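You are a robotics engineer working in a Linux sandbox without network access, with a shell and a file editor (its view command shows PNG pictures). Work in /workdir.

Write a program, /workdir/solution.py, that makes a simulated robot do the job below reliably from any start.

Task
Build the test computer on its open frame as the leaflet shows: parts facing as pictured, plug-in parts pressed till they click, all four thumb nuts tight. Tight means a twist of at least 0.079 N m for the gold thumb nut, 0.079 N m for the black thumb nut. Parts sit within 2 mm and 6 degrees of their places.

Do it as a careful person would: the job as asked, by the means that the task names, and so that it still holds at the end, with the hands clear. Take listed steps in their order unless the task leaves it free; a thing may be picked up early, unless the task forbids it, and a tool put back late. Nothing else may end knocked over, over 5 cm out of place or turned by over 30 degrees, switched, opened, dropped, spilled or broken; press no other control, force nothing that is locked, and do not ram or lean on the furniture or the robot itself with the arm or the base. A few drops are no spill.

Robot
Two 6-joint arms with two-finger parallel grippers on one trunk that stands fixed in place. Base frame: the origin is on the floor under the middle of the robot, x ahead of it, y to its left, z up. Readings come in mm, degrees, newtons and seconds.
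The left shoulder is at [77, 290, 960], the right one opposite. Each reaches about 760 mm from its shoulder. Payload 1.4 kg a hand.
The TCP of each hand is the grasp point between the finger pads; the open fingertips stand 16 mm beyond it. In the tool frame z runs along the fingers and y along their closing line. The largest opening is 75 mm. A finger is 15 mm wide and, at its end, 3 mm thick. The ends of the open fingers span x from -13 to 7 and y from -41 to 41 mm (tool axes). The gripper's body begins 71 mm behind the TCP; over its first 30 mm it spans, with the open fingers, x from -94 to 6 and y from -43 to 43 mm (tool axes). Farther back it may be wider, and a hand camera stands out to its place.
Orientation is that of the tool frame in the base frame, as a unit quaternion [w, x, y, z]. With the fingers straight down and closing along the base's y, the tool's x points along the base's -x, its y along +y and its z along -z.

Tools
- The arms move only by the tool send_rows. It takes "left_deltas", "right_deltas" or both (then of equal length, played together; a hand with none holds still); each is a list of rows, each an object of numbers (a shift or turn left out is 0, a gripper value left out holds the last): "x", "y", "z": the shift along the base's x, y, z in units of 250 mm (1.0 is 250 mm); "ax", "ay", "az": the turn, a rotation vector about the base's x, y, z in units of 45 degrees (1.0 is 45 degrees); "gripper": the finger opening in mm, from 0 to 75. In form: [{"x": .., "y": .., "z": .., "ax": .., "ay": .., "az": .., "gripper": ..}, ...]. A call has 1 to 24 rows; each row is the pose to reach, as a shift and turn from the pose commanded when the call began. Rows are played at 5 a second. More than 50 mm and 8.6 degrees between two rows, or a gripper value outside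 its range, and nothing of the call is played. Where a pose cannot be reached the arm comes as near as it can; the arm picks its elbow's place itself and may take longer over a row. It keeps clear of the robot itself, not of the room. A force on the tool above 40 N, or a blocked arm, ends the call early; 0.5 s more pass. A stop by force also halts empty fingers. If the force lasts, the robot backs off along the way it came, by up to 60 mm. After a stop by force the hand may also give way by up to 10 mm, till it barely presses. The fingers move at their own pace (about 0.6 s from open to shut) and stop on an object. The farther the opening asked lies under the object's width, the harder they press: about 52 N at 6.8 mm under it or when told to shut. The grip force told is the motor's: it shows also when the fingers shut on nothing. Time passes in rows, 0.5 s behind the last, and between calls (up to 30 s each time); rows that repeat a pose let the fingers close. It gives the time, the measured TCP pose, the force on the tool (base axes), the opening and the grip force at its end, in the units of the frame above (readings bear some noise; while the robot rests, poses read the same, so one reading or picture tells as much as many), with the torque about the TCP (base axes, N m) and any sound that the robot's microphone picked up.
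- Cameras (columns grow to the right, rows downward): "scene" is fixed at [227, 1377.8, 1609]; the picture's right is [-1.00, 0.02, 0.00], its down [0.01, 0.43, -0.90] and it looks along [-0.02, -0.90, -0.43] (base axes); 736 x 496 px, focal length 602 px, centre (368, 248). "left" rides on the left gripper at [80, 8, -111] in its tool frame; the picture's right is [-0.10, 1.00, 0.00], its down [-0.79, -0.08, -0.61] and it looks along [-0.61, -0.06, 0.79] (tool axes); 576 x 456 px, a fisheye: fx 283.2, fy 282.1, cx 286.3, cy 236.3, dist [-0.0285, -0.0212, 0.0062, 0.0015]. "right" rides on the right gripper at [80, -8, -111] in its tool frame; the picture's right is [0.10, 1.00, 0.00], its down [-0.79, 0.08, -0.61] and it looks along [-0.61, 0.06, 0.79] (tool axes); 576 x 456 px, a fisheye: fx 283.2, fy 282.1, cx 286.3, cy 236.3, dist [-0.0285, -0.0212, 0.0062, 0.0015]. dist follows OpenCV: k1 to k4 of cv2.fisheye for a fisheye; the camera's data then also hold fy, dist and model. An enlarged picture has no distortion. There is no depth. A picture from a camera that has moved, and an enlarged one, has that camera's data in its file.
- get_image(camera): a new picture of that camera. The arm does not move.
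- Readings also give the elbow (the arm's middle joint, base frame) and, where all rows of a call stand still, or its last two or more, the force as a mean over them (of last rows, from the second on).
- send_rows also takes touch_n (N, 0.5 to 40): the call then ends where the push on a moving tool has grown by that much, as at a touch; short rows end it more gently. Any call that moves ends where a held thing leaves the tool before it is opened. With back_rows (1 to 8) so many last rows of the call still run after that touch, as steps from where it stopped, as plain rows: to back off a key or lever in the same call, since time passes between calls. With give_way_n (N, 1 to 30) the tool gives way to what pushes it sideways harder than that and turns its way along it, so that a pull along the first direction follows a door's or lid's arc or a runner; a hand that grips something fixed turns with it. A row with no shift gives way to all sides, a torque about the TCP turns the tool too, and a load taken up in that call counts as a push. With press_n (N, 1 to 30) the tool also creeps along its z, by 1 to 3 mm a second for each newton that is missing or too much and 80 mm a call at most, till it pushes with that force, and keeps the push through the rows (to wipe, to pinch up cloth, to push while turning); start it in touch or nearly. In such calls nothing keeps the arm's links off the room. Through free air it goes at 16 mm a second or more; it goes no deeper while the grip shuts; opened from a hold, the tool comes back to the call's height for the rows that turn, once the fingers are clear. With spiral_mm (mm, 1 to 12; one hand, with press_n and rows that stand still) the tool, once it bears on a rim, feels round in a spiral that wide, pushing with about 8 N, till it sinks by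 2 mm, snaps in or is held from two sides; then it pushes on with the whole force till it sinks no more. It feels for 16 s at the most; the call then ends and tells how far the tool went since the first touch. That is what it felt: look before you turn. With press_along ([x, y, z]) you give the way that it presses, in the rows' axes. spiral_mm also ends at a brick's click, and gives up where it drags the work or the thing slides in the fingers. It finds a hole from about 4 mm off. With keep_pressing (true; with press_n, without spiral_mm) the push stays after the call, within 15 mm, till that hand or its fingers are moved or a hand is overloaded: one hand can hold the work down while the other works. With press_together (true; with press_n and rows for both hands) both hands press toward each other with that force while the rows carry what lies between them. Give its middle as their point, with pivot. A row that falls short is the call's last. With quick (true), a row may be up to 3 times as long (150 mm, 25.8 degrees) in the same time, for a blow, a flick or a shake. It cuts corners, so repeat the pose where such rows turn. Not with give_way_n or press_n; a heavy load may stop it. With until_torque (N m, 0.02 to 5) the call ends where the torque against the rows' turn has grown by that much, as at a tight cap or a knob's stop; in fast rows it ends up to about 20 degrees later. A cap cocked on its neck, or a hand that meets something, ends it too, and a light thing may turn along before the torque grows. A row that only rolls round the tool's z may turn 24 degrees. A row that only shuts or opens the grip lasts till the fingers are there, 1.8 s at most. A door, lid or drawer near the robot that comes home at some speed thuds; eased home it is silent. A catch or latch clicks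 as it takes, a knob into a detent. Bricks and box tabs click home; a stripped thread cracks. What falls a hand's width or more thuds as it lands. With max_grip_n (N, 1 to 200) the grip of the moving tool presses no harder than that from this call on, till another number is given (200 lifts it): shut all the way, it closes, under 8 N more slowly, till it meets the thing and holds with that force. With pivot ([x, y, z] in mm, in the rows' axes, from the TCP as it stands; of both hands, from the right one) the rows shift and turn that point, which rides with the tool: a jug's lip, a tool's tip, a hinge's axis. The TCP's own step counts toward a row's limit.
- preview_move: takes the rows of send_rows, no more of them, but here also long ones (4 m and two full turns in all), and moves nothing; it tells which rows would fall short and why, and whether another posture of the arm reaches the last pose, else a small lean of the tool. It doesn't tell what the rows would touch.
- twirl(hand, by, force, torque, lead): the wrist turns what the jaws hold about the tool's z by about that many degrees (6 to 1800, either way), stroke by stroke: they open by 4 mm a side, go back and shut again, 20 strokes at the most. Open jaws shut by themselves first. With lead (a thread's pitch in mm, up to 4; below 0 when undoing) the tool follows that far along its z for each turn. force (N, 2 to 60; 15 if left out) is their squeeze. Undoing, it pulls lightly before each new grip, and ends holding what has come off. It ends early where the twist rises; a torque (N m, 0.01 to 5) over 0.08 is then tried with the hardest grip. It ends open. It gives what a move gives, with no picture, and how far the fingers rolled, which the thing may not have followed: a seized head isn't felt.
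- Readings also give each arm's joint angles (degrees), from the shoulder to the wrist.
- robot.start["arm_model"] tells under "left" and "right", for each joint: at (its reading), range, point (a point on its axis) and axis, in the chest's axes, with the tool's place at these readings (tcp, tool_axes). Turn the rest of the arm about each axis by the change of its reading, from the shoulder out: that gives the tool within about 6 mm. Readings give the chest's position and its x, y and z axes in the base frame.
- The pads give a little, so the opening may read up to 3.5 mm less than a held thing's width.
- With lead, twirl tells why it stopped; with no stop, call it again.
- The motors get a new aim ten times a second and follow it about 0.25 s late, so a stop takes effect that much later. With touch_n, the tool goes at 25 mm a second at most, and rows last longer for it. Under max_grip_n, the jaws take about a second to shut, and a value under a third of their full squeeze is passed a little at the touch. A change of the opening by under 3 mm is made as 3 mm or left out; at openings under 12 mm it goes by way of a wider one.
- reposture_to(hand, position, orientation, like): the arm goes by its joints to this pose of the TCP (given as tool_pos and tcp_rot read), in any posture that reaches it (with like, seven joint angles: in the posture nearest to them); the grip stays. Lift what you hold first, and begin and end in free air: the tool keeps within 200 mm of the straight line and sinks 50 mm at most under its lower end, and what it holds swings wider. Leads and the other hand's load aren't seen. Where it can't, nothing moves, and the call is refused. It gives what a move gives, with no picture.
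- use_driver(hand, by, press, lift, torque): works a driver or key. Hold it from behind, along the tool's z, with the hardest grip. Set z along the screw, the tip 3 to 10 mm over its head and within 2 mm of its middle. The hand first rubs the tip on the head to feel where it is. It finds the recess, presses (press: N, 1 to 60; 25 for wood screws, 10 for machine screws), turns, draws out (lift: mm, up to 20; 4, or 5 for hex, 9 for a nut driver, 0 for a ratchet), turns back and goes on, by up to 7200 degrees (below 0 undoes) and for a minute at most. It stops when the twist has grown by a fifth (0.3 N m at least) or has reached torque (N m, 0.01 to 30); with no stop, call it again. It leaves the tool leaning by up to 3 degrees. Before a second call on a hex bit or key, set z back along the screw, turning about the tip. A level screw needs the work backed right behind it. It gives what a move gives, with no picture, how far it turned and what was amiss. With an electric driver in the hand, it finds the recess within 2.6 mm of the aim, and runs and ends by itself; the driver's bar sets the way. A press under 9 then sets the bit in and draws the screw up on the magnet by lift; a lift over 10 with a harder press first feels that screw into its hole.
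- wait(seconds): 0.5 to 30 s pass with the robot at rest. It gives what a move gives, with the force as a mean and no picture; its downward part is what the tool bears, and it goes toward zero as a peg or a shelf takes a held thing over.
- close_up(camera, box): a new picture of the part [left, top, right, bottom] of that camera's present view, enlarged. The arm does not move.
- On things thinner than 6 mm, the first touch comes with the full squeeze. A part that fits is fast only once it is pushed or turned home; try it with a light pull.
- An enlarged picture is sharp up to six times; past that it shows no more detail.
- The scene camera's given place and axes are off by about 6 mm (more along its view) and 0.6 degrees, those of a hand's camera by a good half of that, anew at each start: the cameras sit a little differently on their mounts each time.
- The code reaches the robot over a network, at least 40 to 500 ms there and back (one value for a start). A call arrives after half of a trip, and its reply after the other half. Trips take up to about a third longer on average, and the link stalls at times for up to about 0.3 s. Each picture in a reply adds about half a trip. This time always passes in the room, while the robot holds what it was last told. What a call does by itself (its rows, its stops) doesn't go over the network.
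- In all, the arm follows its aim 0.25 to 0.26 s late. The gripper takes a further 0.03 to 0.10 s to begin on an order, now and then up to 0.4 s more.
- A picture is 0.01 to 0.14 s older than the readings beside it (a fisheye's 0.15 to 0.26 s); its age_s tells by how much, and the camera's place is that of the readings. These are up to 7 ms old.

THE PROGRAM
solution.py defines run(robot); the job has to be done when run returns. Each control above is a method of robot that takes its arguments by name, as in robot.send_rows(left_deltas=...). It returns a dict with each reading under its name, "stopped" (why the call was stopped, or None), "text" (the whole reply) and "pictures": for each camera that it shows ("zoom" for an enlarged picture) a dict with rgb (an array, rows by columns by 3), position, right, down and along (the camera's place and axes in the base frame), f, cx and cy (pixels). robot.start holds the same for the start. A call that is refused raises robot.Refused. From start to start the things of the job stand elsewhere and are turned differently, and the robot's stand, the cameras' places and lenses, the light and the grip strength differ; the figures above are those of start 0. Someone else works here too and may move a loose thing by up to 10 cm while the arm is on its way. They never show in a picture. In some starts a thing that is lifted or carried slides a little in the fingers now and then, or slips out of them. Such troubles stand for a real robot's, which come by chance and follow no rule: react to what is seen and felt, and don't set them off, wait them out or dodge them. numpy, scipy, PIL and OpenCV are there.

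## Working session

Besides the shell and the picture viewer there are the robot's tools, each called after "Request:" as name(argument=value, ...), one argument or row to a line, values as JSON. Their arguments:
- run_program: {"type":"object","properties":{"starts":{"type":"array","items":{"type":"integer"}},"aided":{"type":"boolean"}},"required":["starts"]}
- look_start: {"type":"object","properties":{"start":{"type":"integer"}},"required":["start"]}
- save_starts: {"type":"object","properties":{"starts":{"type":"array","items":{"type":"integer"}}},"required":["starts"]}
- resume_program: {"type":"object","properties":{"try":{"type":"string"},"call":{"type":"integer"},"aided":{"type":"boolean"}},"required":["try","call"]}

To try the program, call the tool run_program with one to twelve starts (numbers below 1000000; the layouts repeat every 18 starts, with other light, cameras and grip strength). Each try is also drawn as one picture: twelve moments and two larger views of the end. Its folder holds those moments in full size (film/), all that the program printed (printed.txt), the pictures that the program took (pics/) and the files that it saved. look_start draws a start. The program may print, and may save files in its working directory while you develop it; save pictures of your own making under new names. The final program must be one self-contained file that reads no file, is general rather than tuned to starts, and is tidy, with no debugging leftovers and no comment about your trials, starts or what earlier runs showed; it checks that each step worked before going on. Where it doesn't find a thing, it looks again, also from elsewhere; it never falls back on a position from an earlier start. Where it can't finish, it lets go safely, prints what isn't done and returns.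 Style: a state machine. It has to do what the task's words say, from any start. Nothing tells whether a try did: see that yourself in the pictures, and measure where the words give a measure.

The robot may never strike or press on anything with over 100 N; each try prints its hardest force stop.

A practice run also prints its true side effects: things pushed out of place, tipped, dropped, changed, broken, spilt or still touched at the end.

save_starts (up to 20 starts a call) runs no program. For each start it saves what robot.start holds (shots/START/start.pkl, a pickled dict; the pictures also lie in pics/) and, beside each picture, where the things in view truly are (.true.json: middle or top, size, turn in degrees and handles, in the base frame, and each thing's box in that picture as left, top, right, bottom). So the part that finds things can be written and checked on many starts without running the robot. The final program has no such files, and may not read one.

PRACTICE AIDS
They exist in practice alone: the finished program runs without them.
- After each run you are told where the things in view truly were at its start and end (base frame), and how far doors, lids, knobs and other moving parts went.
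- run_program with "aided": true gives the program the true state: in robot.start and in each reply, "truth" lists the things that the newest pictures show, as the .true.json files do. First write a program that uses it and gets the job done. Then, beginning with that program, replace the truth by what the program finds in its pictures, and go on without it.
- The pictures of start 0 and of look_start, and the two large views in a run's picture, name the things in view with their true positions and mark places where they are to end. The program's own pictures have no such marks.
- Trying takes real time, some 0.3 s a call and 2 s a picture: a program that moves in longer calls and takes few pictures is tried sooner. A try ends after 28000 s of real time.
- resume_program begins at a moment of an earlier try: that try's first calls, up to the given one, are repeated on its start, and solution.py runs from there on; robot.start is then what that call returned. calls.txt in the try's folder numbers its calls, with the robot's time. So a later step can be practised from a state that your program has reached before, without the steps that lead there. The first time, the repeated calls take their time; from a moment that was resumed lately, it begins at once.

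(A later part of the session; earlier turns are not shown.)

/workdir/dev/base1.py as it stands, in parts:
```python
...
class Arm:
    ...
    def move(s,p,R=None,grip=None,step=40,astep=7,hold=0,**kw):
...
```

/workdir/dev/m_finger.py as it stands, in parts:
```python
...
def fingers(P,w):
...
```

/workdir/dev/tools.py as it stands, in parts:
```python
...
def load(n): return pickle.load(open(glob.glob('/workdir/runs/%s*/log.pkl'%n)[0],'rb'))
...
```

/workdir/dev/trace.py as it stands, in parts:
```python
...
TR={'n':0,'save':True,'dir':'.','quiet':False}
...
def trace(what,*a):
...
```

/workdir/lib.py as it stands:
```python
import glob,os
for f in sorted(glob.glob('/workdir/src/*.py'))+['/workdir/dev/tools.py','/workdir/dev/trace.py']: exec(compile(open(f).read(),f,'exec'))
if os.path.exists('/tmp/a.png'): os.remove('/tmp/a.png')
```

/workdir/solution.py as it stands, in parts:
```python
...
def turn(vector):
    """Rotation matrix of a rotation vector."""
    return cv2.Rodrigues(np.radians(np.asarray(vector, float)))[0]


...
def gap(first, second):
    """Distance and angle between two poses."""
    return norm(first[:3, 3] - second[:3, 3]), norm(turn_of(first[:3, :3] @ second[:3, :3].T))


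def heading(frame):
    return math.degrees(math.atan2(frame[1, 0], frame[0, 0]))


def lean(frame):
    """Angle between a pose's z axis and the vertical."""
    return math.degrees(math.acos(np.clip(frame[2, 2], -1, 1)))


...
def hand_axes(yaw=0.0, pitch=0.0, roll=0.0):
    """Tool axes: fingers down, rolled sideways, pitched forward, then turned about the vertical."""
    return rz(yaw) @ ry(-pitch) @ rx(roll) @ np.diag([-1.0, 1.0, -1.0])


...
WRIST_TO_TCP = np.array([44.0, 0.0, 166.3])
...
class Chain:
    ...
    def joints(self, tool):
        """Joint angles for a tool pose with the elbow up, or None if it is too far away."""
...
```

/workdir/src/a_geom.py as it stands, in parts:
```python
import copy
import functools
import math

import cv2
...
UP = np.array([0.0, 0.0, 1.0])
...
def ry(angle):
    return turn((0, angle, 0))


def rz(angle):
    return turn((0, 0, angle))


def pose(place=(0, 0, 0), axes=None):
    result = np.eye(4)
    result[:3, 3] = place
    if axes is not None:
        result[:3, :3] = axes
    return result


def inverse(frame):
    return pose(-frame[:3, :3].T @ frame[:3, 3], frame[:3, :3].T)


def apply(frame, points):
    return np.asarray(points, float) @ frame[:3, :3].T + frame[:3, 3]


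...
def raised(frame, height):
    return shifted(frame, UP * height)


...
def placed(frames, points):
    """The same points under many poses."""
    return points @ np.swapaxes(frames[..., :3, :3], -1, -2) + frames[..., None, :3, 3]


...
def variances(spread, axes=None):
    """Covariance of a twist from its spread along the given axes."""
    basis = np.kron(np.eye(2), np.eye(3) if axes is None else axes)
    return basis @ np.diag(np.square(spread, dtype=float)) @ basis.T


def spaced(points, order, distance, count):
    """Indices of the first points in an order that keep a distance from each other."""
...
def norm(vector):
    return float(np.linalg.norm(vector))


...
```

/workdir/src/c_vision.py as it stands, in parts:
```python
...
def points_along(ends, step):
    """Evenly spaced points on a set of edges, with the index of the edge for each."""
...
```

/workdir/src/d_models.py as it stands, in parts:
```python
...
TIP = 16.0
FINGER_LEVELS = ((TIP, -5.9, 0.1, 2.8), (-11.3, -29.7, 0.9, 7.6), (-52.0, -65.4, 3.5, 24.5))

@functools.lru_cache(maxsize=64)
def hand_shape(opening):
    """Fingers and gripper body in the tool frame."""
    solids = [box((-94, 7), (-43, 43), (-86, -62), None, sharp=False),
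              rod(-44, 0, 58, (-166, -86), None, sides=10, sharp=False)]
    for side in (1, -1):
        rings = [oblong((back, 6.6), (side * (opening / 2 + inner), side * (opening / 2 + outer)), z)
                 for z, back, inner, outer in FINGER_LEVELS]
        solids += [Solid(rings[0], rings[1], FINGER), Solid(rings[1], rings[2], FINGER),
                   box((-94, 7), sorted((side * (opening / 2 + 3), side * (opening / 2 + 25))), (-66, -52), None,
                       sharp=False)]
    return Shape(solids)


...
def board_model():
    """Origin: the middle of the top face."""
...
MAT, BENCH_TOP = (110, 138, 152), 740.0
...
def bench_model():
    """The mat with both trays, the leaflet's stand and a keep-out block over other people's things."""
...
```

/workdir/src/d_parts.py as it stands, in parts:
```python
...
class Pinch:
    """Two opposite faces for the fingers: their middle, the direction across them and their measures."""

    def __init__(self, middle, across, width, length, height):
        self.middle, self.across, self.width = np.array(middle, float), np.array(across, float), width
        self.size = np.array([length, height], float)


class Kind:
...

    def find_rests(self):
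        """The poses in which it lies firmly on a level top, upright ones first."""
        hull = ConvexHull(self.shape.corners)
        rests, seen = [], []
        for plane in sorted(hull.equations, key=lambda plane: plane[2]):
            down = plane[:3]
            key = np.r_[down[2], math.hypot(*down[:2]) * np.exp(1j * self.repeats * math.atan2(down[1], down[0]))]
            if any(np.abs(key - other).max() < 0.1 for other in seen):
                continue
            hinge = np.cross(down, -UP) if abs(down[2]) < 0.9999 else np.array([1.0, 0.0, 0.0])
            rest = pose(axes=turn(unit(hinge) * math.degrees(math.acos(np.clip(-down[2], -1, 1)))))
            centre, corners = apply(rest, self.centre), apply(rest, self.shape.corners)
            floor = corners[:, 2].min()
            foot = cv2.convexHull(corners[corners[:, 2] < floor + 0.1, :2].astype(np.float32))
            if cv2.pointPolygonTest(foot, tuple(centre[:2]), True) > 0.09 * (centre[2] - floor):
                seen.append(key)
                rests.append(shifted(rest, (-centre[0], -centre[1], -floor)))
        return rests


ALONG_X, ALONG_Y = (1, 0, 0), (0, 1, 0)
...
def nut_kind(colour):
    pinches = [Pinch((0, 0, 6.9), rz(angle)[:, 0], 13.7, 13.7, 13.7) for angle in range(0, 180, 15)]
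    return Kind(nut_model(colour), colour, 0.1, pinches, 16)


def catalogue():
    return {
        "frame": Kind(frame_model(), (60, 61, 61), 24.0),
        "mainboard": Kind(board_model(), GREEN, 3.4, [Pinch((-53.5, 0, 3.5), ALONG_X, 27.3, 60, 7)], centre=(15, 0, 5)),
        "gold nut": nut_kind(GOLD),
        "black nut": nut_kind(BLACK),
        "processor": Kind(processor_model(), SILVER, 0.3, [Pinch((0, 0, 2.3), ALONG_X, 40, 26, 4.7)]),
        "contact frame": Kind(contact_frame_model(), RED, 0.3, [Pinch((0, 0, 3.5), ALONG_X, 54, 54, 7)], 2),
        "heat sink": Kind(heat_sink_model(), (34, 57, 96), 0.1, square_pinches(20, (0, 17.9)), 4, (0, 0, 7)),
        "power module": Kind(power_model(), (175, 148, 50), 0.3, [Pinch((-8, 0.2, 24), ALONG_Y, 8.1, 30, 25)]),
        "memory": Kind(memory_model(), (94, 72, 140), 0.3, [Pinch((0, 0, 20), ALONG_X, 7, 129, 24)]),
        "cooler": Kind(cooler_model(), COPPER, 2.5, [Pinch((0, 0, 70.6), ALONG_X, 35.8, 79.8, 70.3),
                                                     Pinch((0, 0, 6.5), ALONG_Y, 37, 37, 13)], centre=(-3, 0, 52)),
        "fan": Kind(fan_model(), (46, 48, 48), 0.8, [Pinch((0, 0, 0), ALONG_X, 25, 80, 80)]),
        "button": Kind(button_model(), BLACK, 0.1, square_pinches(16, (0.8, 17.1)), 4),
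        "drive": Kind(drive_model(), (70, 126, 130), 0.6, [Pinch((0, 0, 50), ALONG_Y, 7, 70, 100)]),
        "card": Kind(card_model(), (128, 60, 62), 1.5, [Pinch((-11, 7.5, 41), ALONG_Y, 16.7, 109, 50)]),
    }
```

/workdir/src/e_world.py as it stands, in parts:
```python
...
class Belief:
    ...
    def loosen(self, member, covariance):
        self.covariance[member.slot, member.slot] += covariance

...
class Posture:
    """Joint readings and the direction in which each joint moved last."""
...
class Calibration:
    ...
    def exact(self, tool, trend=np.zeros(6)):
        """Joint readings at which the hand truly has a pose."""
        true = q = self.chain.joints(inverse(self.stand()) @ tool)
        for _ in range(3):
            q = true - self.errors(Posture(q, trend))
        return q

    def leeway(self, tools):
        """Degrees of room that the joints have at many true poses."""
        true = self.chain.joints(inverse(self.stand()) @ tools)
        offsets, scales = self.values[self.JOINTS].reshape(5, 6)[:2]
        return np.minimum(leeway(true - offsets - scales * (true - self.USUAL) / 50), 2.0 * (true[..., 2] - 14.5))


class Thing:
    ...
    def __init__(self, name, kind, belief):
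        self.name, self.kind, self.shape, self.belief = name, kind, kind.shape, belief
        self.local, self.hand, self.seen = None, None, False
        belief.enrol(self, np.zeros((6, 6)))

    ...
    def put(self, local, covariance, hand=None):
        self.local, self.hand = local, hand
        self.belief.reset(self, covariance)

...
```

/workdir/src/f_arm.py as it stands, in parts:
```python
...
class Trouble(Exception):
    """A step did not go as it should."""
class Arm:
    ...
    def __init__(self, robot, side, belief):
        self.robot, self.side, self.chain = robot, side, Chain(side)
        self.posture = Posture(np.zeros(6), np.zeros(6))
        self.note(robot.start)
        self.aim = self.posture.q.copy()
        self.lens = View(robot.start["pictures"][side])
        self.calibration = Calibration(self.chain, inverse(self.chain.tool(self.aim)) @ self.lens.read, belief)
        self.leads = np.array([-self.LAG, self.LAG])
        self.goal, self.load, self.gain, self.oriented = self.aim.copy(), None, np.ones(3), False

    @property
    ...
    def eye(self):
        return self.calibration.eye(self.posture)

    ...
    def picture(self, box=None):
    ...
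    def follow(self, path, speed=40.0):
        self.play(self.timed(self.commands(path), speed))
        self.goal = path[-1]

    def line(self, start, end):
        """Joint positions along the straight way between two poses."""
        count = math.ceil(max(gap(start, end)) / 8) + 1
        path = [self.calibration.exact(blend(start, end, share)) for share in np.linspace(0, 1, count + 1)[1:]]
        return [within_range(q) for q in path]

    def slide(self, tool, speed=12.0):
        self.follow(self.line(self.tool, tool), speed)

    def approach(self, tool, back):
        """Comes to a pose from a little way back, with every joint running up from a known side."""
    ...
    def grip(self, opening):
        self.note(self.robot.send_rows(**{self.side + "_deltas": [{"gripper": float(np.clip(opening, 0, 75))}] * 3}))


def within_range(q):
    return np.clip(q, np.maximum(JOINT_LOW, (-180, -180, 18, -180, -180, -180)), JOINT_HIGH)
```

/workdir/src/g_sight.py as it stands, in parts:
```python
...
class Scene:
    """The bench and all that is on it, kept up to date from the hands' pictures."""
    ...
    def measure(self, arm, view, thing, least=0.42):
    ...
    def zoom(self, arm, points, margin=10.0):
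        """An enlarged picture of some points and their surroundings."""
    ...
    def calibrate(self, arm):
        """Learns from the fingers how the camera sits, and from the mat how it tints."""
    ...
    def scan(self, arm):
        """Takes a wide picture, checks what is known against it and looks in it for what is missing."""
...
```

```bash
cd /workdir && cat > src/h_plan.py <<'E'


# ------------------------------------------------------------------ clearance

def sheet(corners, step):
    """Points spread over a quadrilateral."""
    a, b, c, d = np.array(corners, float)
    rows = np.linspace(0, 1, math.ceil(max(norm(d - a), norm(c - b)) / step) + 1)
    ends = [(a + share * (d - a), b + share * (c - b)) for share in rows]
    return np.vstack([np.linspace(first, last, math.ceil(norm(last - first) / step) + 1) for first, last in ends])


def skin(solid, step):
    """Points spread over the sides of a solid."""
    under, over = np.split(solid.corners, 2)
    sides = [(under[k - 1], under[k], over[k], over[k - 1]) for k in range(len(under))]
    return np.vstack([sheet(side, step) for side in sides + ([under, over] if len(under) == 4 else [])])


class Glove:
    """Points on a shut hand, with the way each moves as it opens and the extra margin that it needs."""

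    def __init__(self):
        groups = []
        for side in (1, -1):
            for k, (first, second) in enumerate(zip(FINGER_LEVELS, FINGER_LEVELS[1:])):
                for face in (2, 3):
                    corners = [(x, side * ring[face], ring[0]) for ring, xs in ((first, (first[1], 6.6)), (second, (6.6, second[1])))
                               for x in xs]
                    groups.append((sheet(corners, 5.0 + 5 * k), side, k * (face - 2)))
            groups.append((sheet([(x, side * 25, z) for x, z in ((-94, -52), (7, -52), (7, -66), (-94, -66))], 14), side, 2))
        groups += [(skin(solid, 16.0), 0, 3) for solid in hand_body()]
        self.points = np.vstack([points for points, _, _ in groups])
        self.sides = np.concatenate([np.full(len(points), side) for points, side, _ in groups])
        self.extras = np.concatenate([np.full(len(points), extra) for points, _, extra in groups])
        self.few = np.unique(np.r_[ConvexHull(self.points + np.outer(self.sides, (0, 15, 0))).vertices])

    def at(self, tools, openings, chosen=slice(None)):
        spread = np.multiply.outer(np.asarray(openings) / 2, self.sides[chosen])
        return placed(tools, self.points[chosen]) + spread[..., None] * tools[..., None, :3, 1]


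GLOVE = Glove()


class Relief:
    """The heights of a scene on a millimetre grid, widened by growing margins."""

    CORNER, SIZE = np.array([150, -750]), np.array([850, 1500])
    WIDER, HIGHER = (1, 3, 5, 8, 12, 17), np.array([0.6, 1.0, 1.2, 4.0, 8.0, 12.0])
    GAPS = np.array([2.7, 4.7, 6.7])

    def __init__(self, things, base=None):
        self.plain = np.full(self.SIZE, BENCH_TOP - 200, np.float32) if base is None else base.plain.copy()
        for shape, frame in things:
            for solid in shape.solids:
                self.stamp(solid, frame)

    @functools.cached_property
    def maps(self):
        maps, heights = [], self.plain
        for step in range(1, self.WIDER[-1] + 1):
            heights = cv2.dilate(heights, cv2.getStructuringElement(cv2.MORPH_RECT if step % 2 else cv2.MORPH_CROSS, (3, 3)))
            if step in self.WIDER:
                maps.append(heights + np.float32(self.HIGHER[len(maps)]))
        return np.stack(maps)

    def stamp(self, solid, frame):
        corners = apply(frame, solid.corners)[:, :2] - self.CORNER
        low, high = (np.clip(limit, 0, self.SIZE).astype(int) for limit in (corners.min(0), corners.max(0) + 2))
        normals = solid.normals @ frame[:3, :3].T
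        offsets = solid.offsets + normals @ frame[:3, 3] + 0.5 * np.hypot(normals[:, 0], normals[:, 1])
        x, y = (np.arange(a, b) + corner for a, b, corner in zip(low, high, self.CORNER))
        rise = np.where(np.abs(normals[:, 2]) < 1e-5, 1e-5, normals[:, 2])
        bounds = (offsets - np.multiply.outer(x, normals[:, 0])[:, None] - np.multiply.outer(y, normals[:, 1])) / rise
        top, bottom = bounds[..., rise > 0].min(-1), bounds[..., rise < 0].max(-1)
        patch = self.plain[low[0]:high[0], low[1]:high[1]]
        np.maximum(patch, np.where(top >= bottom, top, -np.inf), out=patch)

    def cells(self, points):
        return tuple(np.moveaxis(np.clip(np.rint(points[..., :2] - self.CORNER), 0, self.SIZE - 1).astype(int), -1, 0))

    def heights(self, points):
        return self.plain[self.cells(points)]

    def clear(self, points, margins):
        return (points[..., 2] >= self.maps[(np.minimum(margins, len(self.WIDER) - 1), *self.cells(points))]).all(-1)

    def room(self, tools, widths):
        """For each hand pose, the widest of the finger gaps that is clear from above; -1 for none."""
        room, left = np.full(len(tools), -1), np.arange(len(tools))
        for grade, finger_gap in enumerate(self.GAPS):
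            for chosen in (GLOVE.few, slice(None)):
                fits = [self.clear(GLOVE.at(tools[part], np.minimum(widths[part] + 2 * finger_gap, 75), chosen),
                                   GLOVE.extras[chosen] + grade) for part in np.array_split(left, len(left) // 2000 + 1)]
                left = left[np.concatenate(fits)]
            room[left] = grade
        return room


# --------------------------------------------------------------------- grasps

class Grasps:
    """Tool poses in a thing's own frame, with the widths that the fingers meet and a cost for each."""

    def __init__(self, frames, widths, costs):
        self.frames, self.widths, self.costs = np.array(frames), np.array(widths, float), np.array(costs, float)

    def some(self, chosen):
        return Grasps(self.frames[chosen], self.widths[chosen], self.costs[chosen])


def grasps_at(pinch, kind):
    """Frame, width and cost of the ways to put the pads on two faces."""
    face = np.array([np.cross(UP, pinch.across), UP])
    half = pinch.size / 2
    pad = np.array([(x, z) for z in np.arange(0.5, 27, 1.0) for x in np.arange(6.1, -5.9 - 0.87 * z, -1.0)])
    anchors = [np.zeros(2)] + [sign * half * axis * 0.7 for axis in np.eye(2)[half > 26] for sign in (1, -1)]
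    for anchor, angle in itertools.product(anchors, np.radians(np.arange(0, 360, 15))):
        way = np.array([math.sin(angle), -math.cos(angle)])
        behind, ahead = (((half + sign * np.sign(way) * anchor) / (np.abs(way) + 1e-9)).min() for sign in (1, -1))
        for bite, flip in itertools.product(pinch.bites, (1, -1)):
            axes = np.c_[np.cross(flip * pinch.across, way @ face), flip * pinch.across, way @ face]
            tip = anchor + way * (bite - behind)
            touching = tip + np.outer(pad[:, 0], face @ axes[:, 0]) - np.outer(pad[:, 1], way)
            touching = touching[(np.abs(touching) <= half).all(1)]
            if bite < behind + ahead + 4 and len(touching) >= 30:
                arm = norm(face @ (kind.centre - pinch.middle) - touching.mean(0))
                cost = (14 + 0.12 * arm * kind.weight + 0.08 * arm) / math.sqrt(min(len(touching), 300))
                yield pose(pinch.middle + (tip - TIP * way) @ face, axes), pinch.width, cost


@functools.lru_cache(maxsize=None)
def grasps_of(kind):
    """The grasps that the hand can slip over the thing along its fingers."""
    grasps = Grasps(*zip(*(grasp for pinch in kind.pinches for grasp in grasps_at(pinch, kind))))
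    good = np.ones(len(grasps.frames), bool)
    for back in (0, 12, 26, 45):
        points = GLOVE.at(grasps.frames @ pose((0, 0, -back)), grasps.widths + 2 * Relief.GAPS[0])
        near = ((points > kind.shape.low - 8) & (points < kind.shape.high + 8)).all(-1) & good[:, None]
        owner, spot = np.nonzero(near)
        for part in np.array_split(np.arange(len(owner)), len(owner) // 5000 + 1):
            touch = kind.shape.distance(points[owner[part], spot[part]]) < 1.0 + 2.0 * GLOVE.extras[spot[part]]
            good[owner[part][touch]] = False
    return grasps.some(good)


def hands_apart(first, second):
    """Whether two hands keep clear of each other, for all pairs out of two sets of grasps."""
    grid, corner, step = hand_field()
    result = np.zeros((len(first.frames), len(second.frames)), bool)
    points = GLOVE.at(second.frames, second.widths + 14, slice(None, None, 3))
    for k, (frame, width) in enumerate(zip(first.frames, first.widths)):
        local = apply(inverse(frame), points)
        local[..., 1] = np.abs(local[..., 1]) - (width / 2 + 7) * (local[..., 2] > -66)
        cells = np.clip(np.rint((local - corner) / step), 0, np.array(grid.shape) - 1).astype(int)
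        result[k] = (grid[tuple(np.moveaxis(cells, -1, 0))] > 7.0 + 3.0 * GLOVE.extras[::3]).all(1)
    return result


@functools.lru_cache(maxsize=None)
def hand_field():
    """Distances from a shut hand on a grid."""
    corner, step = np.array([-140.0, -60.0, -240.0]), 4.0
    cells = np.stack(np.meshgrid(np.arange(72), np.arange(40), np.arange(76), indexing="ij"), -1)
    shape = hand_shape(0.0)
    return np.array([shape.distance(corner + step * layer.reshape(-1, 3)) for layer in cells]).reshape(72, 40, 76), corner, step


# ---------------------------------------------------------------------- routes

class Move:
    """What to do next with a thing: the arm, its grasp, the thing's pose and the opening to come or go with."""

    def __init__(self, action, arm, grasp, width, place, opening, cost):
        self.action, self.arm, self.grasp, self.width = action, arm, grasp, width
        self.place, self.opening, self.cost = place, opening, cost


class Planner:
    """Finds the cheapest way to bring a thing to a goal, regrasping it on the bench or in the air where needed."""

    REGRASP, HANDOVER = 12.0, 10.0

    def __init__(self, scene):
        self.scene, self.arms = scene, scene.arms

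    @functools.cached_property
    def bare(self):
        return Relief([(self.scene.bench.shape, self.scene.bench.pose)])

    def relief(self, *without, extra=()):
        things = [(thing.shape, thing.pose) for thing in self.scene.placed() if thing.hand is None and thing not in without]
        return Relief([*things, *extra], self.bare)

    def reach_costs(self, arm, tools):
        """How awkward tool poses are for an arm; infinite where it can't take them."""
        room = arm.calibration.leeway(tools)
        wrist = tools[..., :3, 3] - tools[..., :3, :3] @ WRIST_TO_TCP
        camera = placed(tools, np.array([[95.0, 0.0, -120.0]]))[..., 0, :]
        good = (room > 1.0) & (np.minimum(wrist[..., 0], camera[..., 0]) > 170)
        return np.where(good, 16.0 / (np.maximum(room, 0) + 2.0), np.inf)

    def standing_costs(self, grasps, places, relief, upright=1.0):
        """Cost and finger room for each place, arm and grasp, for a thing that is taken or left from above."""
        tools = places[:, None] @ grasps.frames
        costs = np.full((len(places), 2, len(grasps.frames)), np.inf)
        where = np.nonzero(tools[..., 2, 2] < -0.4)
        tools = tools[where]
        above = tools.copy()
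        above[:, 2, 3] += 25.0
        reach = np.array([self.reach_costs(arm, tools) + 0 * np.minimum(self.reach_costs(arm, above), 1e300)
                          + np.where(arm.calibration.leeway(above) > -2, 0, np.inf) for arm in self.arms])
        room = np.full(len(tools), -1)
        useful = np.isfinite(reach).any(0)
        room[useful] = relief.room(tools[useful], grasps.widths[where[1]][useful])
        tilt = np.degrees(np.arccos(-np.maximum(tools[:, 2, 2], -1)))
        costs[where[0], :, where[1]] = (reach + np.array([2.5, 0.8, 0.0, np.inf])[room] + upright * (tilt / 35) ** 2).T
        rooms = np.zeros((len(places), len(grasps.frames)), int)
        rooms[where] = room
        return costs, rooms

    def free_spots(self, relief, radius, count, banned=None):
        """Places on the bare mat with room for a thing, near the arms and spread out."""
        heights = relief.plain if banned is None else np.maximum(relief.plain, banned.plain)
        bare = np.abs(heights - BENCH_TOP) < 1.0
        space = cv2.distanceTransform(bare.astype(np.uint8), cv2.DIST_L2, 5)[::10, ::10]
        cells = np.argwhere(space > radius + 8)
        points = np.c_[cells * 10 + Relief.CORNER, np.full(len(cells), BENCH_TOP)]
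        distance = np.min([np.linalg.norm(points[:, :2] - arm.chain.base[:2], axis=1) for arm in self.arms], axis=0)
        score = np.abs(distance - 420) - 3.0 * np.minimum(space[tuple(cells.T)] - radius, 35) + 0.15 * np.abs(points[:, 1])
        return points[spaced(points, np.argsort(score), 70.0, count)]

    def bench_places(self, kind, relief, rests, banned=None):
        spots = self.free_spots(relief, 0.8 * kind.shape.radius, 5, banned)
        return np.array([pose(spot, rz(yaw)) @ rest for spot in spots for rest in rests
                         for yaw in range(0, 360 // kind.repeats + 1 if abs(rest[2, 2]) > 0.99 else 360, 45)]).reshape(-1, 4, 4)

    def air_places(self, kind):
        count = 400
        random = np.random.default_rng(1)
        places = np.tile(np.eye(4), (count, 1, 1))
        places[:, :3, :3] = Rotation.random(count, random_state=1).as_matrix()
        middles = random.uniform((370, -50, 935), (470, 50, 965), (count, 3))
        places[:, :3, 3] = middles - places[:, :3, :3] @ kind.shape.middle
        return places

    def air_costs(self, grasps, places):
        """Cost for each place, arm and grasp of holding a thing in the air with the hand on its own side."""
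        tools = places[:, None] @ grasps.frames
        costs = np.full((len(places), 2, len(grasps.frames)), np.inf)
        for k, arm in enumerate(self.arms):
            where = np.nonzero((tools[..., 2, 2] < -0.15) & (arm.chain.mirror * tools[..., 1, 2] < -0.1))
            costs[where[0], k, where[1]] = self.reach_costs(arm, tools[where]) + 1.0 + tools[where][:, 2, 2] + np.where(
                arm.calibration.leeway(tools[where] @ pose((0, 0, -60))) > 3, 0, np.inf)
        return costs

    def plan(self, thing, goal, shunned=()):
        """The next move for a thing on the bench or in a hand, or None."""
        grasps, relief = grasps_of(thing.kind), self.relief()
        if thing.hand is None:
            start, rooms = self.standing_costs(grasps, thing.pose[None], relief)
            start = start[0] + grasps.costs + self.penalties(grasps, shunned)
        else:
            grasps = Grasps([inverse(thing.local), *grasps.frames], [thing.width, *grasps.widths], [0.0, *grasps.costs])
            start = np.full((2, len(grasps.frames)), np.inf)
            start[self.arms.index(thing.hand), 0] = 0.0
        if not np.isfinite(start).any():
            return None
        stations = [("finish", *goal.options(self, thing, grasps))]
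        ahead = {"finish": stations[0][2]}
        if (start + ahead["finish"].min(0, initial=np.inf)).min() > goal.good_enough:
            stations += self.detours(thing, grasps, start, ahead, shunned)
        totals = [ahead[action] + start for action, *_ in stations]
        choice = int(np.argmin([total.min(initial=np.inf) for total in totals]))
        if not np.isfinite(totals[choice]).any():
            return None
        action, places, _, leaving = stations[choice]
        place, side, index = np.unravel_index(totals[choice].argmin(), totals[choice].shape)
        cost, width = totals[choice].min(), grasps.widths[index]
        if thing.hand is None:
            return Move("pick", self.arms[side], grasps.frames[index], width, thing.pose, width + 2 * Relief.GAPS[rooms[0, index]], cost)
        if action == "hand over":
            index = leaving[place, side, index]
            width = grasps.widths[index]
            return Move(action, self.arms[1 - side], grasps.frames[index], width, places[place], width + 16, cost)
        return Move(action, self.arms[side], grasps.frames[index], width, places[place], width + 2 * Relief.GAPS[leaving[place, index]], cost)

    def penalties(self, grasps, shunned):
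        """Makes grasps dearer that are like ones that have failed."""
        result = np.zeros((2, len(grasps.frames)))
        for arm, frame in shunned:
            near = np.linalg.norm(grasps.frames[:, :3, 3] - frame[:3, 3], axis=1) < 12
            result[self.arms.index(arm)] += 3.0 * (near & (np.einsum("kij,ij->k", grasps.frames[:, :3, :3], frame[:3, :3]) > 2.9))
        return result

    def detours(self, thing, grasps, start, ahead, shunned):
        """Adds the costs to the goal by way of the bench and of the other hand."""
        kind, relief = thing.kind, self.relief(thing)
        taking = grasps.costs + self.penalties(grasps, shunned)
        taking[:, 0] += np.inf if thing.hand is not None else 0.0
        spots = self.bench_places(kind, relief, kind.rests)
        standing, rooms = self.standing_costs(grasps, spots, relief)
        meetings = self.air_places(kind)
        holding = self.air_costs(grasps, meetings) if kind.shape.radius > 25 else np.zeros((0, 2, len(grasps.frames)))
        partners = np.zeros(holding.shape, int)
        apart = hands_apart(grasps, grasps) if len(holding) else None
        value = ahead["finish"].min(0, initial=np.inf)
        for _ in range(4):
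            ahead["put down"] = standing + (standing + taking + value).min((1, 2), keepdims=True) + self.REGRASP
            ahead["hand over"] = np.full(holding.shape, np.inf)
            for place, side in itertools.product(range(len(holding)), (0, 1)):
                onward = holding[place, 1 - side] + taking[1 - side] + value[1 - side]
                givers, takers = np.flatnonzero(np.isfinite(holding[place, side])), np.flatnonzero(np.isfinite(onward))
                if len(givers) and len(takers):
                    pairs = np.where(apart[np.ix_(givers, takers)], onward[takers], np.inf)
                    ahead["hand over"][place, side, givers] = holding[place, side, givers] + pairs.min(1) + self.HANDOVER
                    partners[place, side, givers] = takers[pairs.argmin(1)]
            value = np.min([costs.min(0, initial=np.inf) for costs in ahead.values()], axis=0)
            if np.isfinite(start + value).any():
                break
        return [("put down", spots, standing, rooms), ("hand over", meetings, holding, partners)]

    # ---- ways through the air

    def lifted(self, arm, q, height):
        """Joint positions on the way straight up to a height, as far as the joints allow."""
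        tool = arm.calibration.tool(Posture(q, np.zeros(6)))
        return [q] if height < tool[2, 3] + 2 else [q, *arm.line(tool, raised(tool, height - tool[2, 3]))]

    def passes(self, arm, first, last, relief):
        """Whether the hand and its load get from one posture to another with room to spare."""
        count = math.ceil(np.abs(last - first).max() / 1.5) + 1
        tools = np.array([arm.calibration.tool(Posture(q, np.zeros(6))) for q in np.linspace(first, last, count + 1)])
        points = GLOVE.at(tools, np.full(len(tools), arm.opening))
        if arm.load is not None:
            points = np.concatenate([points, placed(tools @ arm.load.local, arm.load.kind.skin)], axis=1)
        if not relief.clear(points, np.full(points.shape[1], 5)).all():
            return False
        other = self.arms[arm is self.arms[0]]
        obstacles = [(hand_shape(75.0), other.tool)] + ([(other.load.shape, other.load.pose)] if other.load else [])
        for shape, frame in obstacles:
            local = apply(inverse(frame), points[:, ::2].reshape(-1, 3))
            local = local[np.linalg.norm(local - shape.middle, axis=1) < shape.radius + 12]
            if len(local) and shape.distance(local).min() < 6.0:
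                return False
        return True

    def way(self, arm, q):
        """Joint positions that lead to q: up, across and down."""
        relief = self.relief()
        for height in BENCH_TOP + np.arange(40, 330, 35):
            rise, fall = self.lifted(arm, arm.goal, height), self.lifted(arm, q, height)
            for between in ([], [arm.resting]):
                stops = [rise[-1], *between, fall[-1]]
                if (not between or height > BENCH_TOP + 220) and all(self.passes(arm, a, b, relief) for a, b in zip(stops, stops[1:])):
                    return rise[1:] + between + fall[::-1]
        raise Trouble(f"no free way for the {arm.side} arm")
E
python3 - <<'E'
s=open('/workdir/src/d_models.py').read()
old=s[s.index('@functools.lru_cache(maxsize=64)'):s.index('    for side in (1, -1):\n        rings')]
new='''def hand_body():
    """Gripper body, wrist and camera in the tool frame."""
    return [box((-94, 7), (-43, 43), (-86, -62), None, sharp=False),
            rod(-44, 0, 60, (-200, -86), None, sides=8, sharp=False),
            box((-20, 75), (-12, 12), (-150, -125), None, sharp=False),
            box((-18, 18), (-20, 20), (-25, -1), None, pose((80, 0, -111), ry(-37)), sharp=False)]


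@functools.lru_cache(maxsize=64)
def hand_shape(opening):
    solids = hand_body()
'''
s=s.replace(old,new)
open('/workdir/src/d_models.py','w').write(s)
s=open('/workdir/src/a_geom.py').read()
s=s.replace('import functools\n','import functools\nimport itertools\n')
open('/workdir/src/a_geom.py','w').write(s)
s=open('/workdir/src/d_parts.py').read()
s=s.replace('''    def __init__(self, middle, across, width, length, height):''','''    def __init__(self, middle, across, width, length, height, bites=(7.0, 13.0, 22.0)):''')
s=s.replace("self.size = np.array([length, height], float)","self.size, self.bites = np.array([length, height], float), bites")
s=s.replace("Pinch((0, 0, 2.3), ALONG_X, 40, 26, 4.7)","Pinch((0, 0, 2.3), ALONG_X, 40, 26, 4.7, (6.0, 8.0))")
s=s.replace("Pinch((-53.5, 0, 3.5), ALONG_X, 27.3, 60, 7)","Pinch((-53.5, 0, 3.5), ALONG_X, 27.3, 50, 7, (6.0, 7.0, 8.5))")
s=s.replace("Pinch((0, 0, 3.5), ALONG_X, 54, 54, 7)","Pinch((0, 0, 3.5), ALONG_X, 54, 50, 7, (7.0, 9.0))")
s=s.replace("13.7, 13.7, 13.7) for angle","13.7, 13.7, 13.7, (6.5, 9.5)) for angle")
s=s.replace('''    def find_rests(self):''','''    @functools.cached_property
    def skin(self):
        """Points on its outside, for checking that it is carried clear."""
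        hull = ConvexHull(self.shape.corners)
        sides = self.shape.corners[np.vstack([hull.simplices[:, :2], hull.simplices[:, 1:], hull.simplices[:, ::2]])]
        points = np.vstack([self.shape.corners[hull.vertices], points_along(sides, 6.0)[0]])
        return points[spaced(points, range(len(points)), 9.0, 400)]

    def find_rests(self):''')
open('/workdir/src/d_parts.py','w').write(s)
E
cat > /tmp/t.py <<'E'
exec(open('/workdir/lib.py').read())
print(len(GLOVE.points),len(GLOVE.few))
for n,k in catalogue().items():
    if k.pinches:
        t=time.time(); g=grasps_of(k); print(n,len(g.frames),'%.1fs'%(time.time()-t),g.costs.min().round(2),g.costs.max().round(2),len(k.skin))
t=time.time(); g=grasps_of(catalogue()['cooler']); a=hands_apart(g,g); print(time.time()-t,a.mean())
t=time.time(); r=Relief([(bench_model(),pose((565,395,740)))]); print(time.time()-t); r2=Relief([(board_model(),pose((565,395,761)))],r); print(time.time()-t); r2.maps; print(time.time()-t)
E
python3 /tmp/t.py
```

```text
1064 32Traceback (most recent call last):
  File "/tmp/t.py", line 5, in <module>
    t=time.time(); g=grasps_of(k); print(n,len(g.frames),'%.1fs'%(time.time()-t),g.costs.min().round(2),g.costs.max().round(2),len(k.skin))
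                                                                                 ~~~~~~~~~~~^^
    return umr_minimum(a, axis, None, out, keepdims, initial, where)
ValueError: zero-size array to reduction operation minimum which has no identity
```

```bash
cd /workdir && sed -i 's/< 1.0 + 2.0 \* GLOVE.extras/< 0.4 + 2.0 * GLOVE.extras/; s/(skin(solid, 16.0), 0, 3)/(skin(solid, 20.0), 0, 3)/' src/h_plan.py && python3 - <<'E'
s=open('/workdir/src/h_plan.py').read()
s=s.replace('''    return np.vstack([sheet(side, step) for side in sides + ([under, over] if len(under) == 4 else [])])''','''    points = np.vstack([sheet(side, step) for side in sides + ([under, over] if len(under) == 4 else [])])
    return points[spaced(points, range(len(points)), step / 2, len(points))]''')
open('/workdir/src/h_plan.py','w').write(s)
s=open('/workdir/src/d_parts.py').read()
s=s.replace("(6.0, 7.0, 8.5))","(5.7, 6.5))")
open('/workdir/src/d_parts.py','w').write(s)
E
python3 /tmp/t.py
```

```text
758 32
mainboard 4 0.2s 1.41 1.53 195
gold nut 1152 0.5s 1.24 2.24 8
black nut 1152 0.3s 1.24 2.24 8
processor 96 0.0s 1.46 2.77 18
contact frame 96 0.0s 1.03 2.36 60
heat sink 280 0.1s 0.81 2.01 17
power module 144 0.1s 0.83 2.05 34
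memory 403 0.1s 0.81 2.89 57
cooler 427 0.4s 1.53 5.31 164
fan 720 0.2s 1.11 3.31 97
button 240 0.1s 0.91 2.1 15
drive 720 0.2s 1.02 2.33 68
card 413 0.2s 1.01 4.51 99
2.927487373352051 0.44474548755272064
0.2590782642364502
0.2800900936126709
0.315462589263916
```

```bash
cd /workdir && python3 - <<'E'
s=open('/workdir/src/h_plan.py').read()
old=s[s.index("        behind, ahead = (((half"):s.index("            touching = tip + np.outer")]
new='''        behind = (half + np.sign(way) * anchor) / (np.abs(way) + 1e-9)
        entry = int(behind[1] <= behind[0])
        for bite, flip in itertools.product(pinch.bites, (1, -1)):
            axes = np.c_[np.cross(flip * pinch.across, way @ face), flip * pinch.across, way @ face]
            tip = anchor + way * ((bite - 6.3 * abs(way[1 - entry])) / abs(way[entry]) - behind[entry])
'''
s=s.replace(old,new)
s=s.replace("if bite < behind + ahead + 4 and len(touching) >= 30:","if bite < pinch.size[entry] + 3 and len(touching) >= 30:")
s=s.replace('''        reach = np.array([self.reach_costs(arm, tools) + 0 * np.minimum(self.reach_costs(arm, above), 1e300)
                          + np.where(arm.calibration.leeway(above) > -2, 0, np.inf) for arm in self.arms])''','''        reach = np.array([np.where(arm.calibration.leeway(above) > -2, self.reach_costs(arm, tools), np.inf) for arm in self.arms])''')
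open('/workdir/src/h_plan.py','w').write(s)
s=open('/workdir/src/d_parts.py').read()
s=s.replace("(5.7, 6.5))","(6.0,))").replace("(6.0, 8.0))","(6.0,))").replace("(7.0, 9.0))","(6.0, 8.0))").replace("(6.5, 9.5))","(7.0, 10.5))")
open('/workdir/src/d_parts.py','w').write(s)
s=open('/workdir/src/f_arm.py').read()
s=s.replace('''        self.leads = np.array([-self.LAG, self.LAG])
''','''        self.leads = np.array([-self.LAG, self.LAG])
        self.resting = self.chain.joints(pose((350, 430 * self.chain.mirror, 1000), hand_axes(10 * self.chain.mirror, 8)))
''')
open('/workdir/src/f_arm.py','w').write(s)
s=open('/workdir/src/e_world.py').read()
s=s.replace("self.local, self.hand, self.seen = None, None, False","self.local, self.hand, self.width, self.seen = None, None, 0.0, False")
open('/workdir/src/e_world.py','w').write(s)
E
cat > src/i_skills.py <<'E'


# ---------------------------------------------------------------------- goals

class Seat:
    """Where a part belongs. rim: how far above it the part meets its socket. early: how far above it to let go."""

    good_enough = 16.0

    def __init__(self, name, local, rim, early=0.0, upright=2.0):
        self.name, self.local, self.rim, self.early, self.upright = name, local, rim, early, upright
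        self.computer = self.part = None

    def poses(self, kind):
        count = 24 if kind.repeats > 4 else kind.repeats
        return np.array([self.computer.pose @ self.local @ pose(axes=rz(360 * k / count)) for k in range(count)])

    def options(self, planner, thing, grasps):
        """The poses that count as seated, with the cost and finger room for each arm and grasp."""
        places = self.poses(thing.kind)
        released = np.array([raised(place, self.early) for place in places])
        relief = planner.relief(thing, extra=[(thing.shape, released[0])])
        return (places, *planner.standing_costs(grasps, released, relief, self.upright))


class Aside:
    """Any free place on the mat outside a banned region."""

    good_enough = 40.0

    def __init__(self, banned):
        self.banned = banned

    def options(self, planner, thing, grasps):
        relief = planner.relief(thing)
        places = planner.bench_places(thing.kind, relief, thing.kind.rests, self.banned)
        costs, rooms = planner.standing_costs(grasps, places, relief)
        return places, costs + 6.0 * (places[:, 2, 2] < 0.9)[:, None, None], rooms


def seats():
    """The leaflet's steps in their order."""
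    def on_board(x, y, z):
        return pose(np.add(BOARD_ON_FRAME, (x, y, z)))

    x, y = CPU_AT
    return [Seat("mainboard", on_board(0, 0, 0), 9.3),
            *(Seat("gold nut", on_board(-HOLE_SPREAD, side * HOLE_SPREAD, 0), 7.7, 6.0, 30.0) for side in (1, -1)),
            Seat("processor", on_board(x, y, 2.9), 2.6),
            Seat("contact frame", on_board(x, y, 5.9), 13.7),
            Seat("heat sink", on_board(-13, 53, 1), 3.8),
            *(Seat("black nut", on_board(x, y + side * STUD_SPREAD, 12.9), 6.7, 5.0, 30.0) for side in (1, -1)),
            Seat("power module", on_board(-4, -76, 1), 9.9),
            *(Seat("memory", on_board(slot, 0, 1), 5.9) for slot in (-44, -63)),
            Seat("cooler", on_board(x, y, 7.6), 5.3),
            Seat("fan", on_board(x + CRADLE_AT[0], y, 7.6 + CRADLE_AT[2] + 40), 18.0, 10.0),
            Seat("button", pose((-62, -99, PLATE_TOP)), 5.2),
            Seat("drive", pose((35, -101, PLATE_TOP + 1)), 21.0),
            Seat("card", on_board(16, 76, 1), 9.3)]


# --------------------------------------------------------------------- skills

OUTLOOKS = (((400, 430, 1000), 10, 5), ((400, 150, 1000), -20, 5), ((520, 130, 1060), -25, 32), ((540, 380, 1060), -10, 32))


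class Skills:
    """What the hands can do, each with a check that it worked."""

    def __init__(self, scene):
        self.scene, self.planner, self.arms = scene, Planner(scene), scene.arms

    # ---- moving and looking

    def travel(self, arm, q):
        if self.scene.bench.local is None or not arm.oriented:
            arm.follow([q])
        else:
            arm.follow(self.planner.way(arm, q), 40.0 if arm.load is None else 30.0)

    def go(self, arm, tool):
        self.travel(arm, within_range(arm.calibration.exact(tool)))

    def park(self, arm):
        if np.abs(arm.goal - arm.resting).max() > 1.0:
            self.travel(arm, arm.resting)

    def make_way(self, arm):
        """Sends the other arm out of the way."""
        self.park(self.arms[arm is self.arms[0]])

    def look_from(self, arm, outlook):
        (x, y, z), yaw, pitch = outlook
        mirror = arm.chain.mirror
        self.make_way(arm)
        self.travel(arm, arm.chain.joints(pose((x, y * mirror, z), hand_axes(yaw * mirror, pitch))))
        if arm.load is None and arm.opening < 70:
            arm.grip(75)
        if not arm.oriented:
            self.scene.calibrate(arm)
        self.scene.scan(arm)

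    def look_at(self, arm, thing, margin=12.0):
        """Measures a thing in an enlarged picture."""
        return self.scene.measure(arm, self.scene.zoom(arm, apply(thing.pose, thing.shape.corners), margin), thing)

    # ---- taking and leaving

    def pick(self, move, thing):
        """Takes a thing from above. False if it turns out to lie otherwise than planned."""
        arm, scene = move.arm, self.scene
        self.make_way(arm)
        if arm.opening < 70:
            arm.grip(75)
        self.go(arm, raised(thing.pose @ move.grasp, self.headroom(thing, move.grasp)))
        scene.belief.loosen(thing, variances((1.0, 1.0, 0.1, 0.2, 0.2, 2.0)))
        if not self.look_at(arm, thing):
            thing.local = None
            scene.scan(arm)
            return False
        grasp = Grasps([move.grasp], [move.width], [0.0])
        costs, rooms = self.planner.standing_costs(grasp, thing.pose[None], self.planner.relief())
        if not np.isfinite(costs[0, self.arms.index(arm), 0]) or gap(move.place, thing.pose)[0] > 15:
            return False
        arm.grip(move.width + 2 * Relief.GAPS[rooms[0, 0]])
        arm.slide(raised(thing.pose @ move.grasp, 12.0))
        self.close_on(arm, thing, move.grasp, move.width, 10.0 * UP)
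        arm.slide(raised(arm.tool, 35.0), 8.0)
        self.check_hold(arm)
        return True

    def headroom(self, thing, grasp):
        """How far to raise a grasp so that the fingers are over the thing."""
        tips = apply(thing.pose @ grasp, (0, 0, TIP))
        return max(apply(thing.pose, thing.shape.corners)[:, 2].max() - tips[2] + 18.0, 35.0)

    def close_on(self, arm, thing, grasp, width, back):
        """Brings the open fingers round a thing and shuts them."""
        for attempt in range(4):
            arm.approach(thing.pose @ grasp, back)
            if attempt == 0 and not self.look_at(arm, thing):
                raise Trouble(f"the {thing.name} is not between the fingers")
            miss = (inverse(thing.pose @ grasp) @ arm.tool)[:3, 3]
            trace("close_on miss", miss)
            if np.all(np.abs(miss) < (1.5, 1.5, 1.0)):
                break
        arm.grip(0)
        trace("gripped", arm.opening, width)
        if not -4.0 < arm.opening - width < 2.5:
            arm.grip(width + 12)
            raise Trouble(f"the fingers shut to {arm.opening:.0f} mm on the {thing.name}")
        held = inverse(thing.pose) @ arm.tool
        square = turn(np.degrees(np.cross(held[:3, 1], grasp[:3, 1]))) if thing.kind.repeats <= 4 else np.eye(3)
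        held = pose(held[:3, 3] + grasp[:3, 1] * ((grasp[:3, 3] - held[:3, 3]) @ grasp[:3, 1]), square @ held[:3, :3])
        thing.put(inverse(held), variances((1.0, 0.4, 0.8, 0.8, 2.0, 0.8)), arm)
        arm.load, thing.width = thing, width

    def check_hold(self, arm):
        thing = arm.load
        if arm.opening < thing.width - 4.5:
            self.lose(arm)
            raise Trouble(f"the {thing.name} slipped out of the fingers")

    def lose(self, arm):
        arm.load.local, arm.load.hand, arm.load = None, None, None

    def let_go(self, arm, opening, spread=(1.0, 1.0, 1.0, 1.5, 1.5, 2.0)):
        thing, place = arm.load, arm.load.pose
        arm.grip(opening)
        thing.put(place, variances(spread))
        arm.load = None

    # ---- fitting

    def miss(self, thing, place):
        """The largest sideways error at the lower corners of a part, and its height over its place."""
        local = inverse(place) @ thing.pose
        low = thing.shape.low[2]
        feet = thing.shape.corners[thing.shape.corners[:, 2] < low + 0.5] * (1, 1, 1)
        errors = apply(local, feet) - feet
        if thing.kind.repeats > 4:
            errors = errors.mean(0, keepdims=True)
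        return errors[np.hypot(errors[:, 0], errors[:, 1]).argmax(), :2], errors[:, 2]

    def sight_in(self, arm, thing, place):
        """Measures the held part and the computer in one picture."""
        scene = self.scene
        points = apply(thing.pose, thing.shape.corners)
        points = np.vstack([points[points[:, 2] < points[:, 2].min() + 45], place[:3, 3]])
        scene.belief.loosen(thing, variances((0.2, 0.05, 0.2, 0.1, 0.5, 0.1)))
        scene.belief.loosen(scene.computer, variances((0.1, 0.1, 0.02, 0.02, 0.02, 0.05)))
        view = scene.zoom(arm, points, 22.0) if thing.shape.radius < 100 else arm.picture()
        return [scene.measure(arm, view, item) for item in (scene.computer, thing)]

    def hover(self, arm, thing, local, height):
        """Brings a held part just over its socket."""
        computer = self.scene.computer
        self.go(arm, raised(computer.pose @ local, height + 14.0) @ inverse(thing.local))
        self.check_hold(arm)
        self.sight_in(arm, thing, computer.pose @ local)
        for attempt in range(6):
            arm.approach(raised(computer.pose @ local, height) @ inverse(thing.local), 10.0 * UP)
            if attempt < 2:
                self.sight_in(arm, thing, computer.pose @ local)
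            across, heights = self.miss(thing, computer.pose @ local)
            trace("hover", across, heights.min(), heights.max(), arm.goal - arm.posture.q)
            if norm(across) < 0.7:
                break
E
cat > dev/harness.py <<'E'
import io, sys, types
class Proxy:
    def __init__(s,robot,n=0): s._r=robot; s.n=n; s.start=robot.start; s.Refused=robot.Refused
    def __getattr__(s,name):
        if name.startswith('_'): raise AttributeError(name)
        f=getattr(s._r,name)
        def g(**k):
            s.n+=1; r=f(**k); s.last=r
            h=[l for l in r.get('text','').splitlines() if l.startswith('heard')]
            if h or r.get('stopped') or 'out of reach' in r.get('text',''): print('   #%d %s %s %s'%(s.n,name,h,r.get('stopped')),[l for l in r['text'].splitlines() if 'reach' in l or 'body' in l])
            return r
        return g
G=globals()
class Pk(pickle.Pickler):
    def persistent_id(s,o):
        if isinstance(o,Proxy): return 'robot'
        if isinstance(o,type) and G.get(o.__name__) is o and o.__module__==G['__name__']: return 'class:'+o.__name__
        if 'Kind' in G and isinstance(o,Kind) and getattr(o,'key',None): return 'kind:'+o.key
        if isinstance(o,np.ndarray) and o.size>200000: return 'none'
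        if isinstance(o,Relief): return 'none'
class Up(pickle.Unpickler):
    def persistent_load(s,p):
        if p=='robot': return s.robot
        if p=='none': return None
        if p.startswith('kind:'): return s.kinds[p[5:]]
        return G[p[6:]]
def save(robot,obj,tag=''):
    for n,k in obj.scene.kinds.items(): k.key=n
    with open('ck%04d.pkl'%robot.n,'wb') as f: Pk(f).dump((obj,TR['n']))
    print('== checkpoint',robot.n,tag)
def restore(robot,run,call):
    robot=Proxy(robot,call)
    u=Up(open(glob.glob('/workdir/runs/%s*/ck%04d.pkl'%(run,call))[0],'rb')); u.robot=robot; u.kinds=catalogue()
    obj,TR['n']=u.load()
    sk=getattr(obj,'skills',obj); sk.planner.__dict__.pop('bare',None)
    for t in obj.scene.things:
        if t is not obj.scene.computer: t.shape=t.kind.shape
    return robot,obj
import glob
def where(scene):
    for t in scene.things: print('  %-14s'%t.name,None if t.local is None else ((t.middle-scene.bench.pose[:3,3]).round(1).tolist(),round(heading(t.pose)),round(lean(t.pose))),t.seen)
E
cat > mk.py <<'E'
#!/usr/bin/env python3
"""mk.py [dev script] -> solution.py (with trace + harness); mk.py final -> clean build"""
import sys,glob,re
src=''.join(open(f).read() for f in sorted(glob.glob('/workdir/src/*.py')))
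if sys.argv[1]=='final':
    out=re.sub(r'(?m)^\s*trace\(.*\)\n','',src)
else:
    out=src+'\n'+open('/workdir/dev/trace.py').read()+open('/workdir/dev/harness.py').read()+open(sys.argv[1]).read()
    for a in sys.argv[2:]: out+='\n'+a
compile(out,'solution.py','exec'); open('/workdir/solution.py','w').write(out)
E
chmod +x mk.py; cat > dev/y1.py <<'E'
def run(robot):
    robot=Proxy(robot); S=Scene(robot); K=Skills(S); t=time.time()
    for A in S.arms: K.park(A)
    for A in S.arms:
        for o in OUTLOOKS: K.look_from(A,o)
    where(S); print(time.time()-t); save(robot,K)
E
./mk.py dev/y1.py; python3 /tmp/t.py | head -3
```

```text
758 32
mainboard 16 0.1s 1.54 3.15 195
gold nut 1056 0.5s 1.18 2.3 8
```

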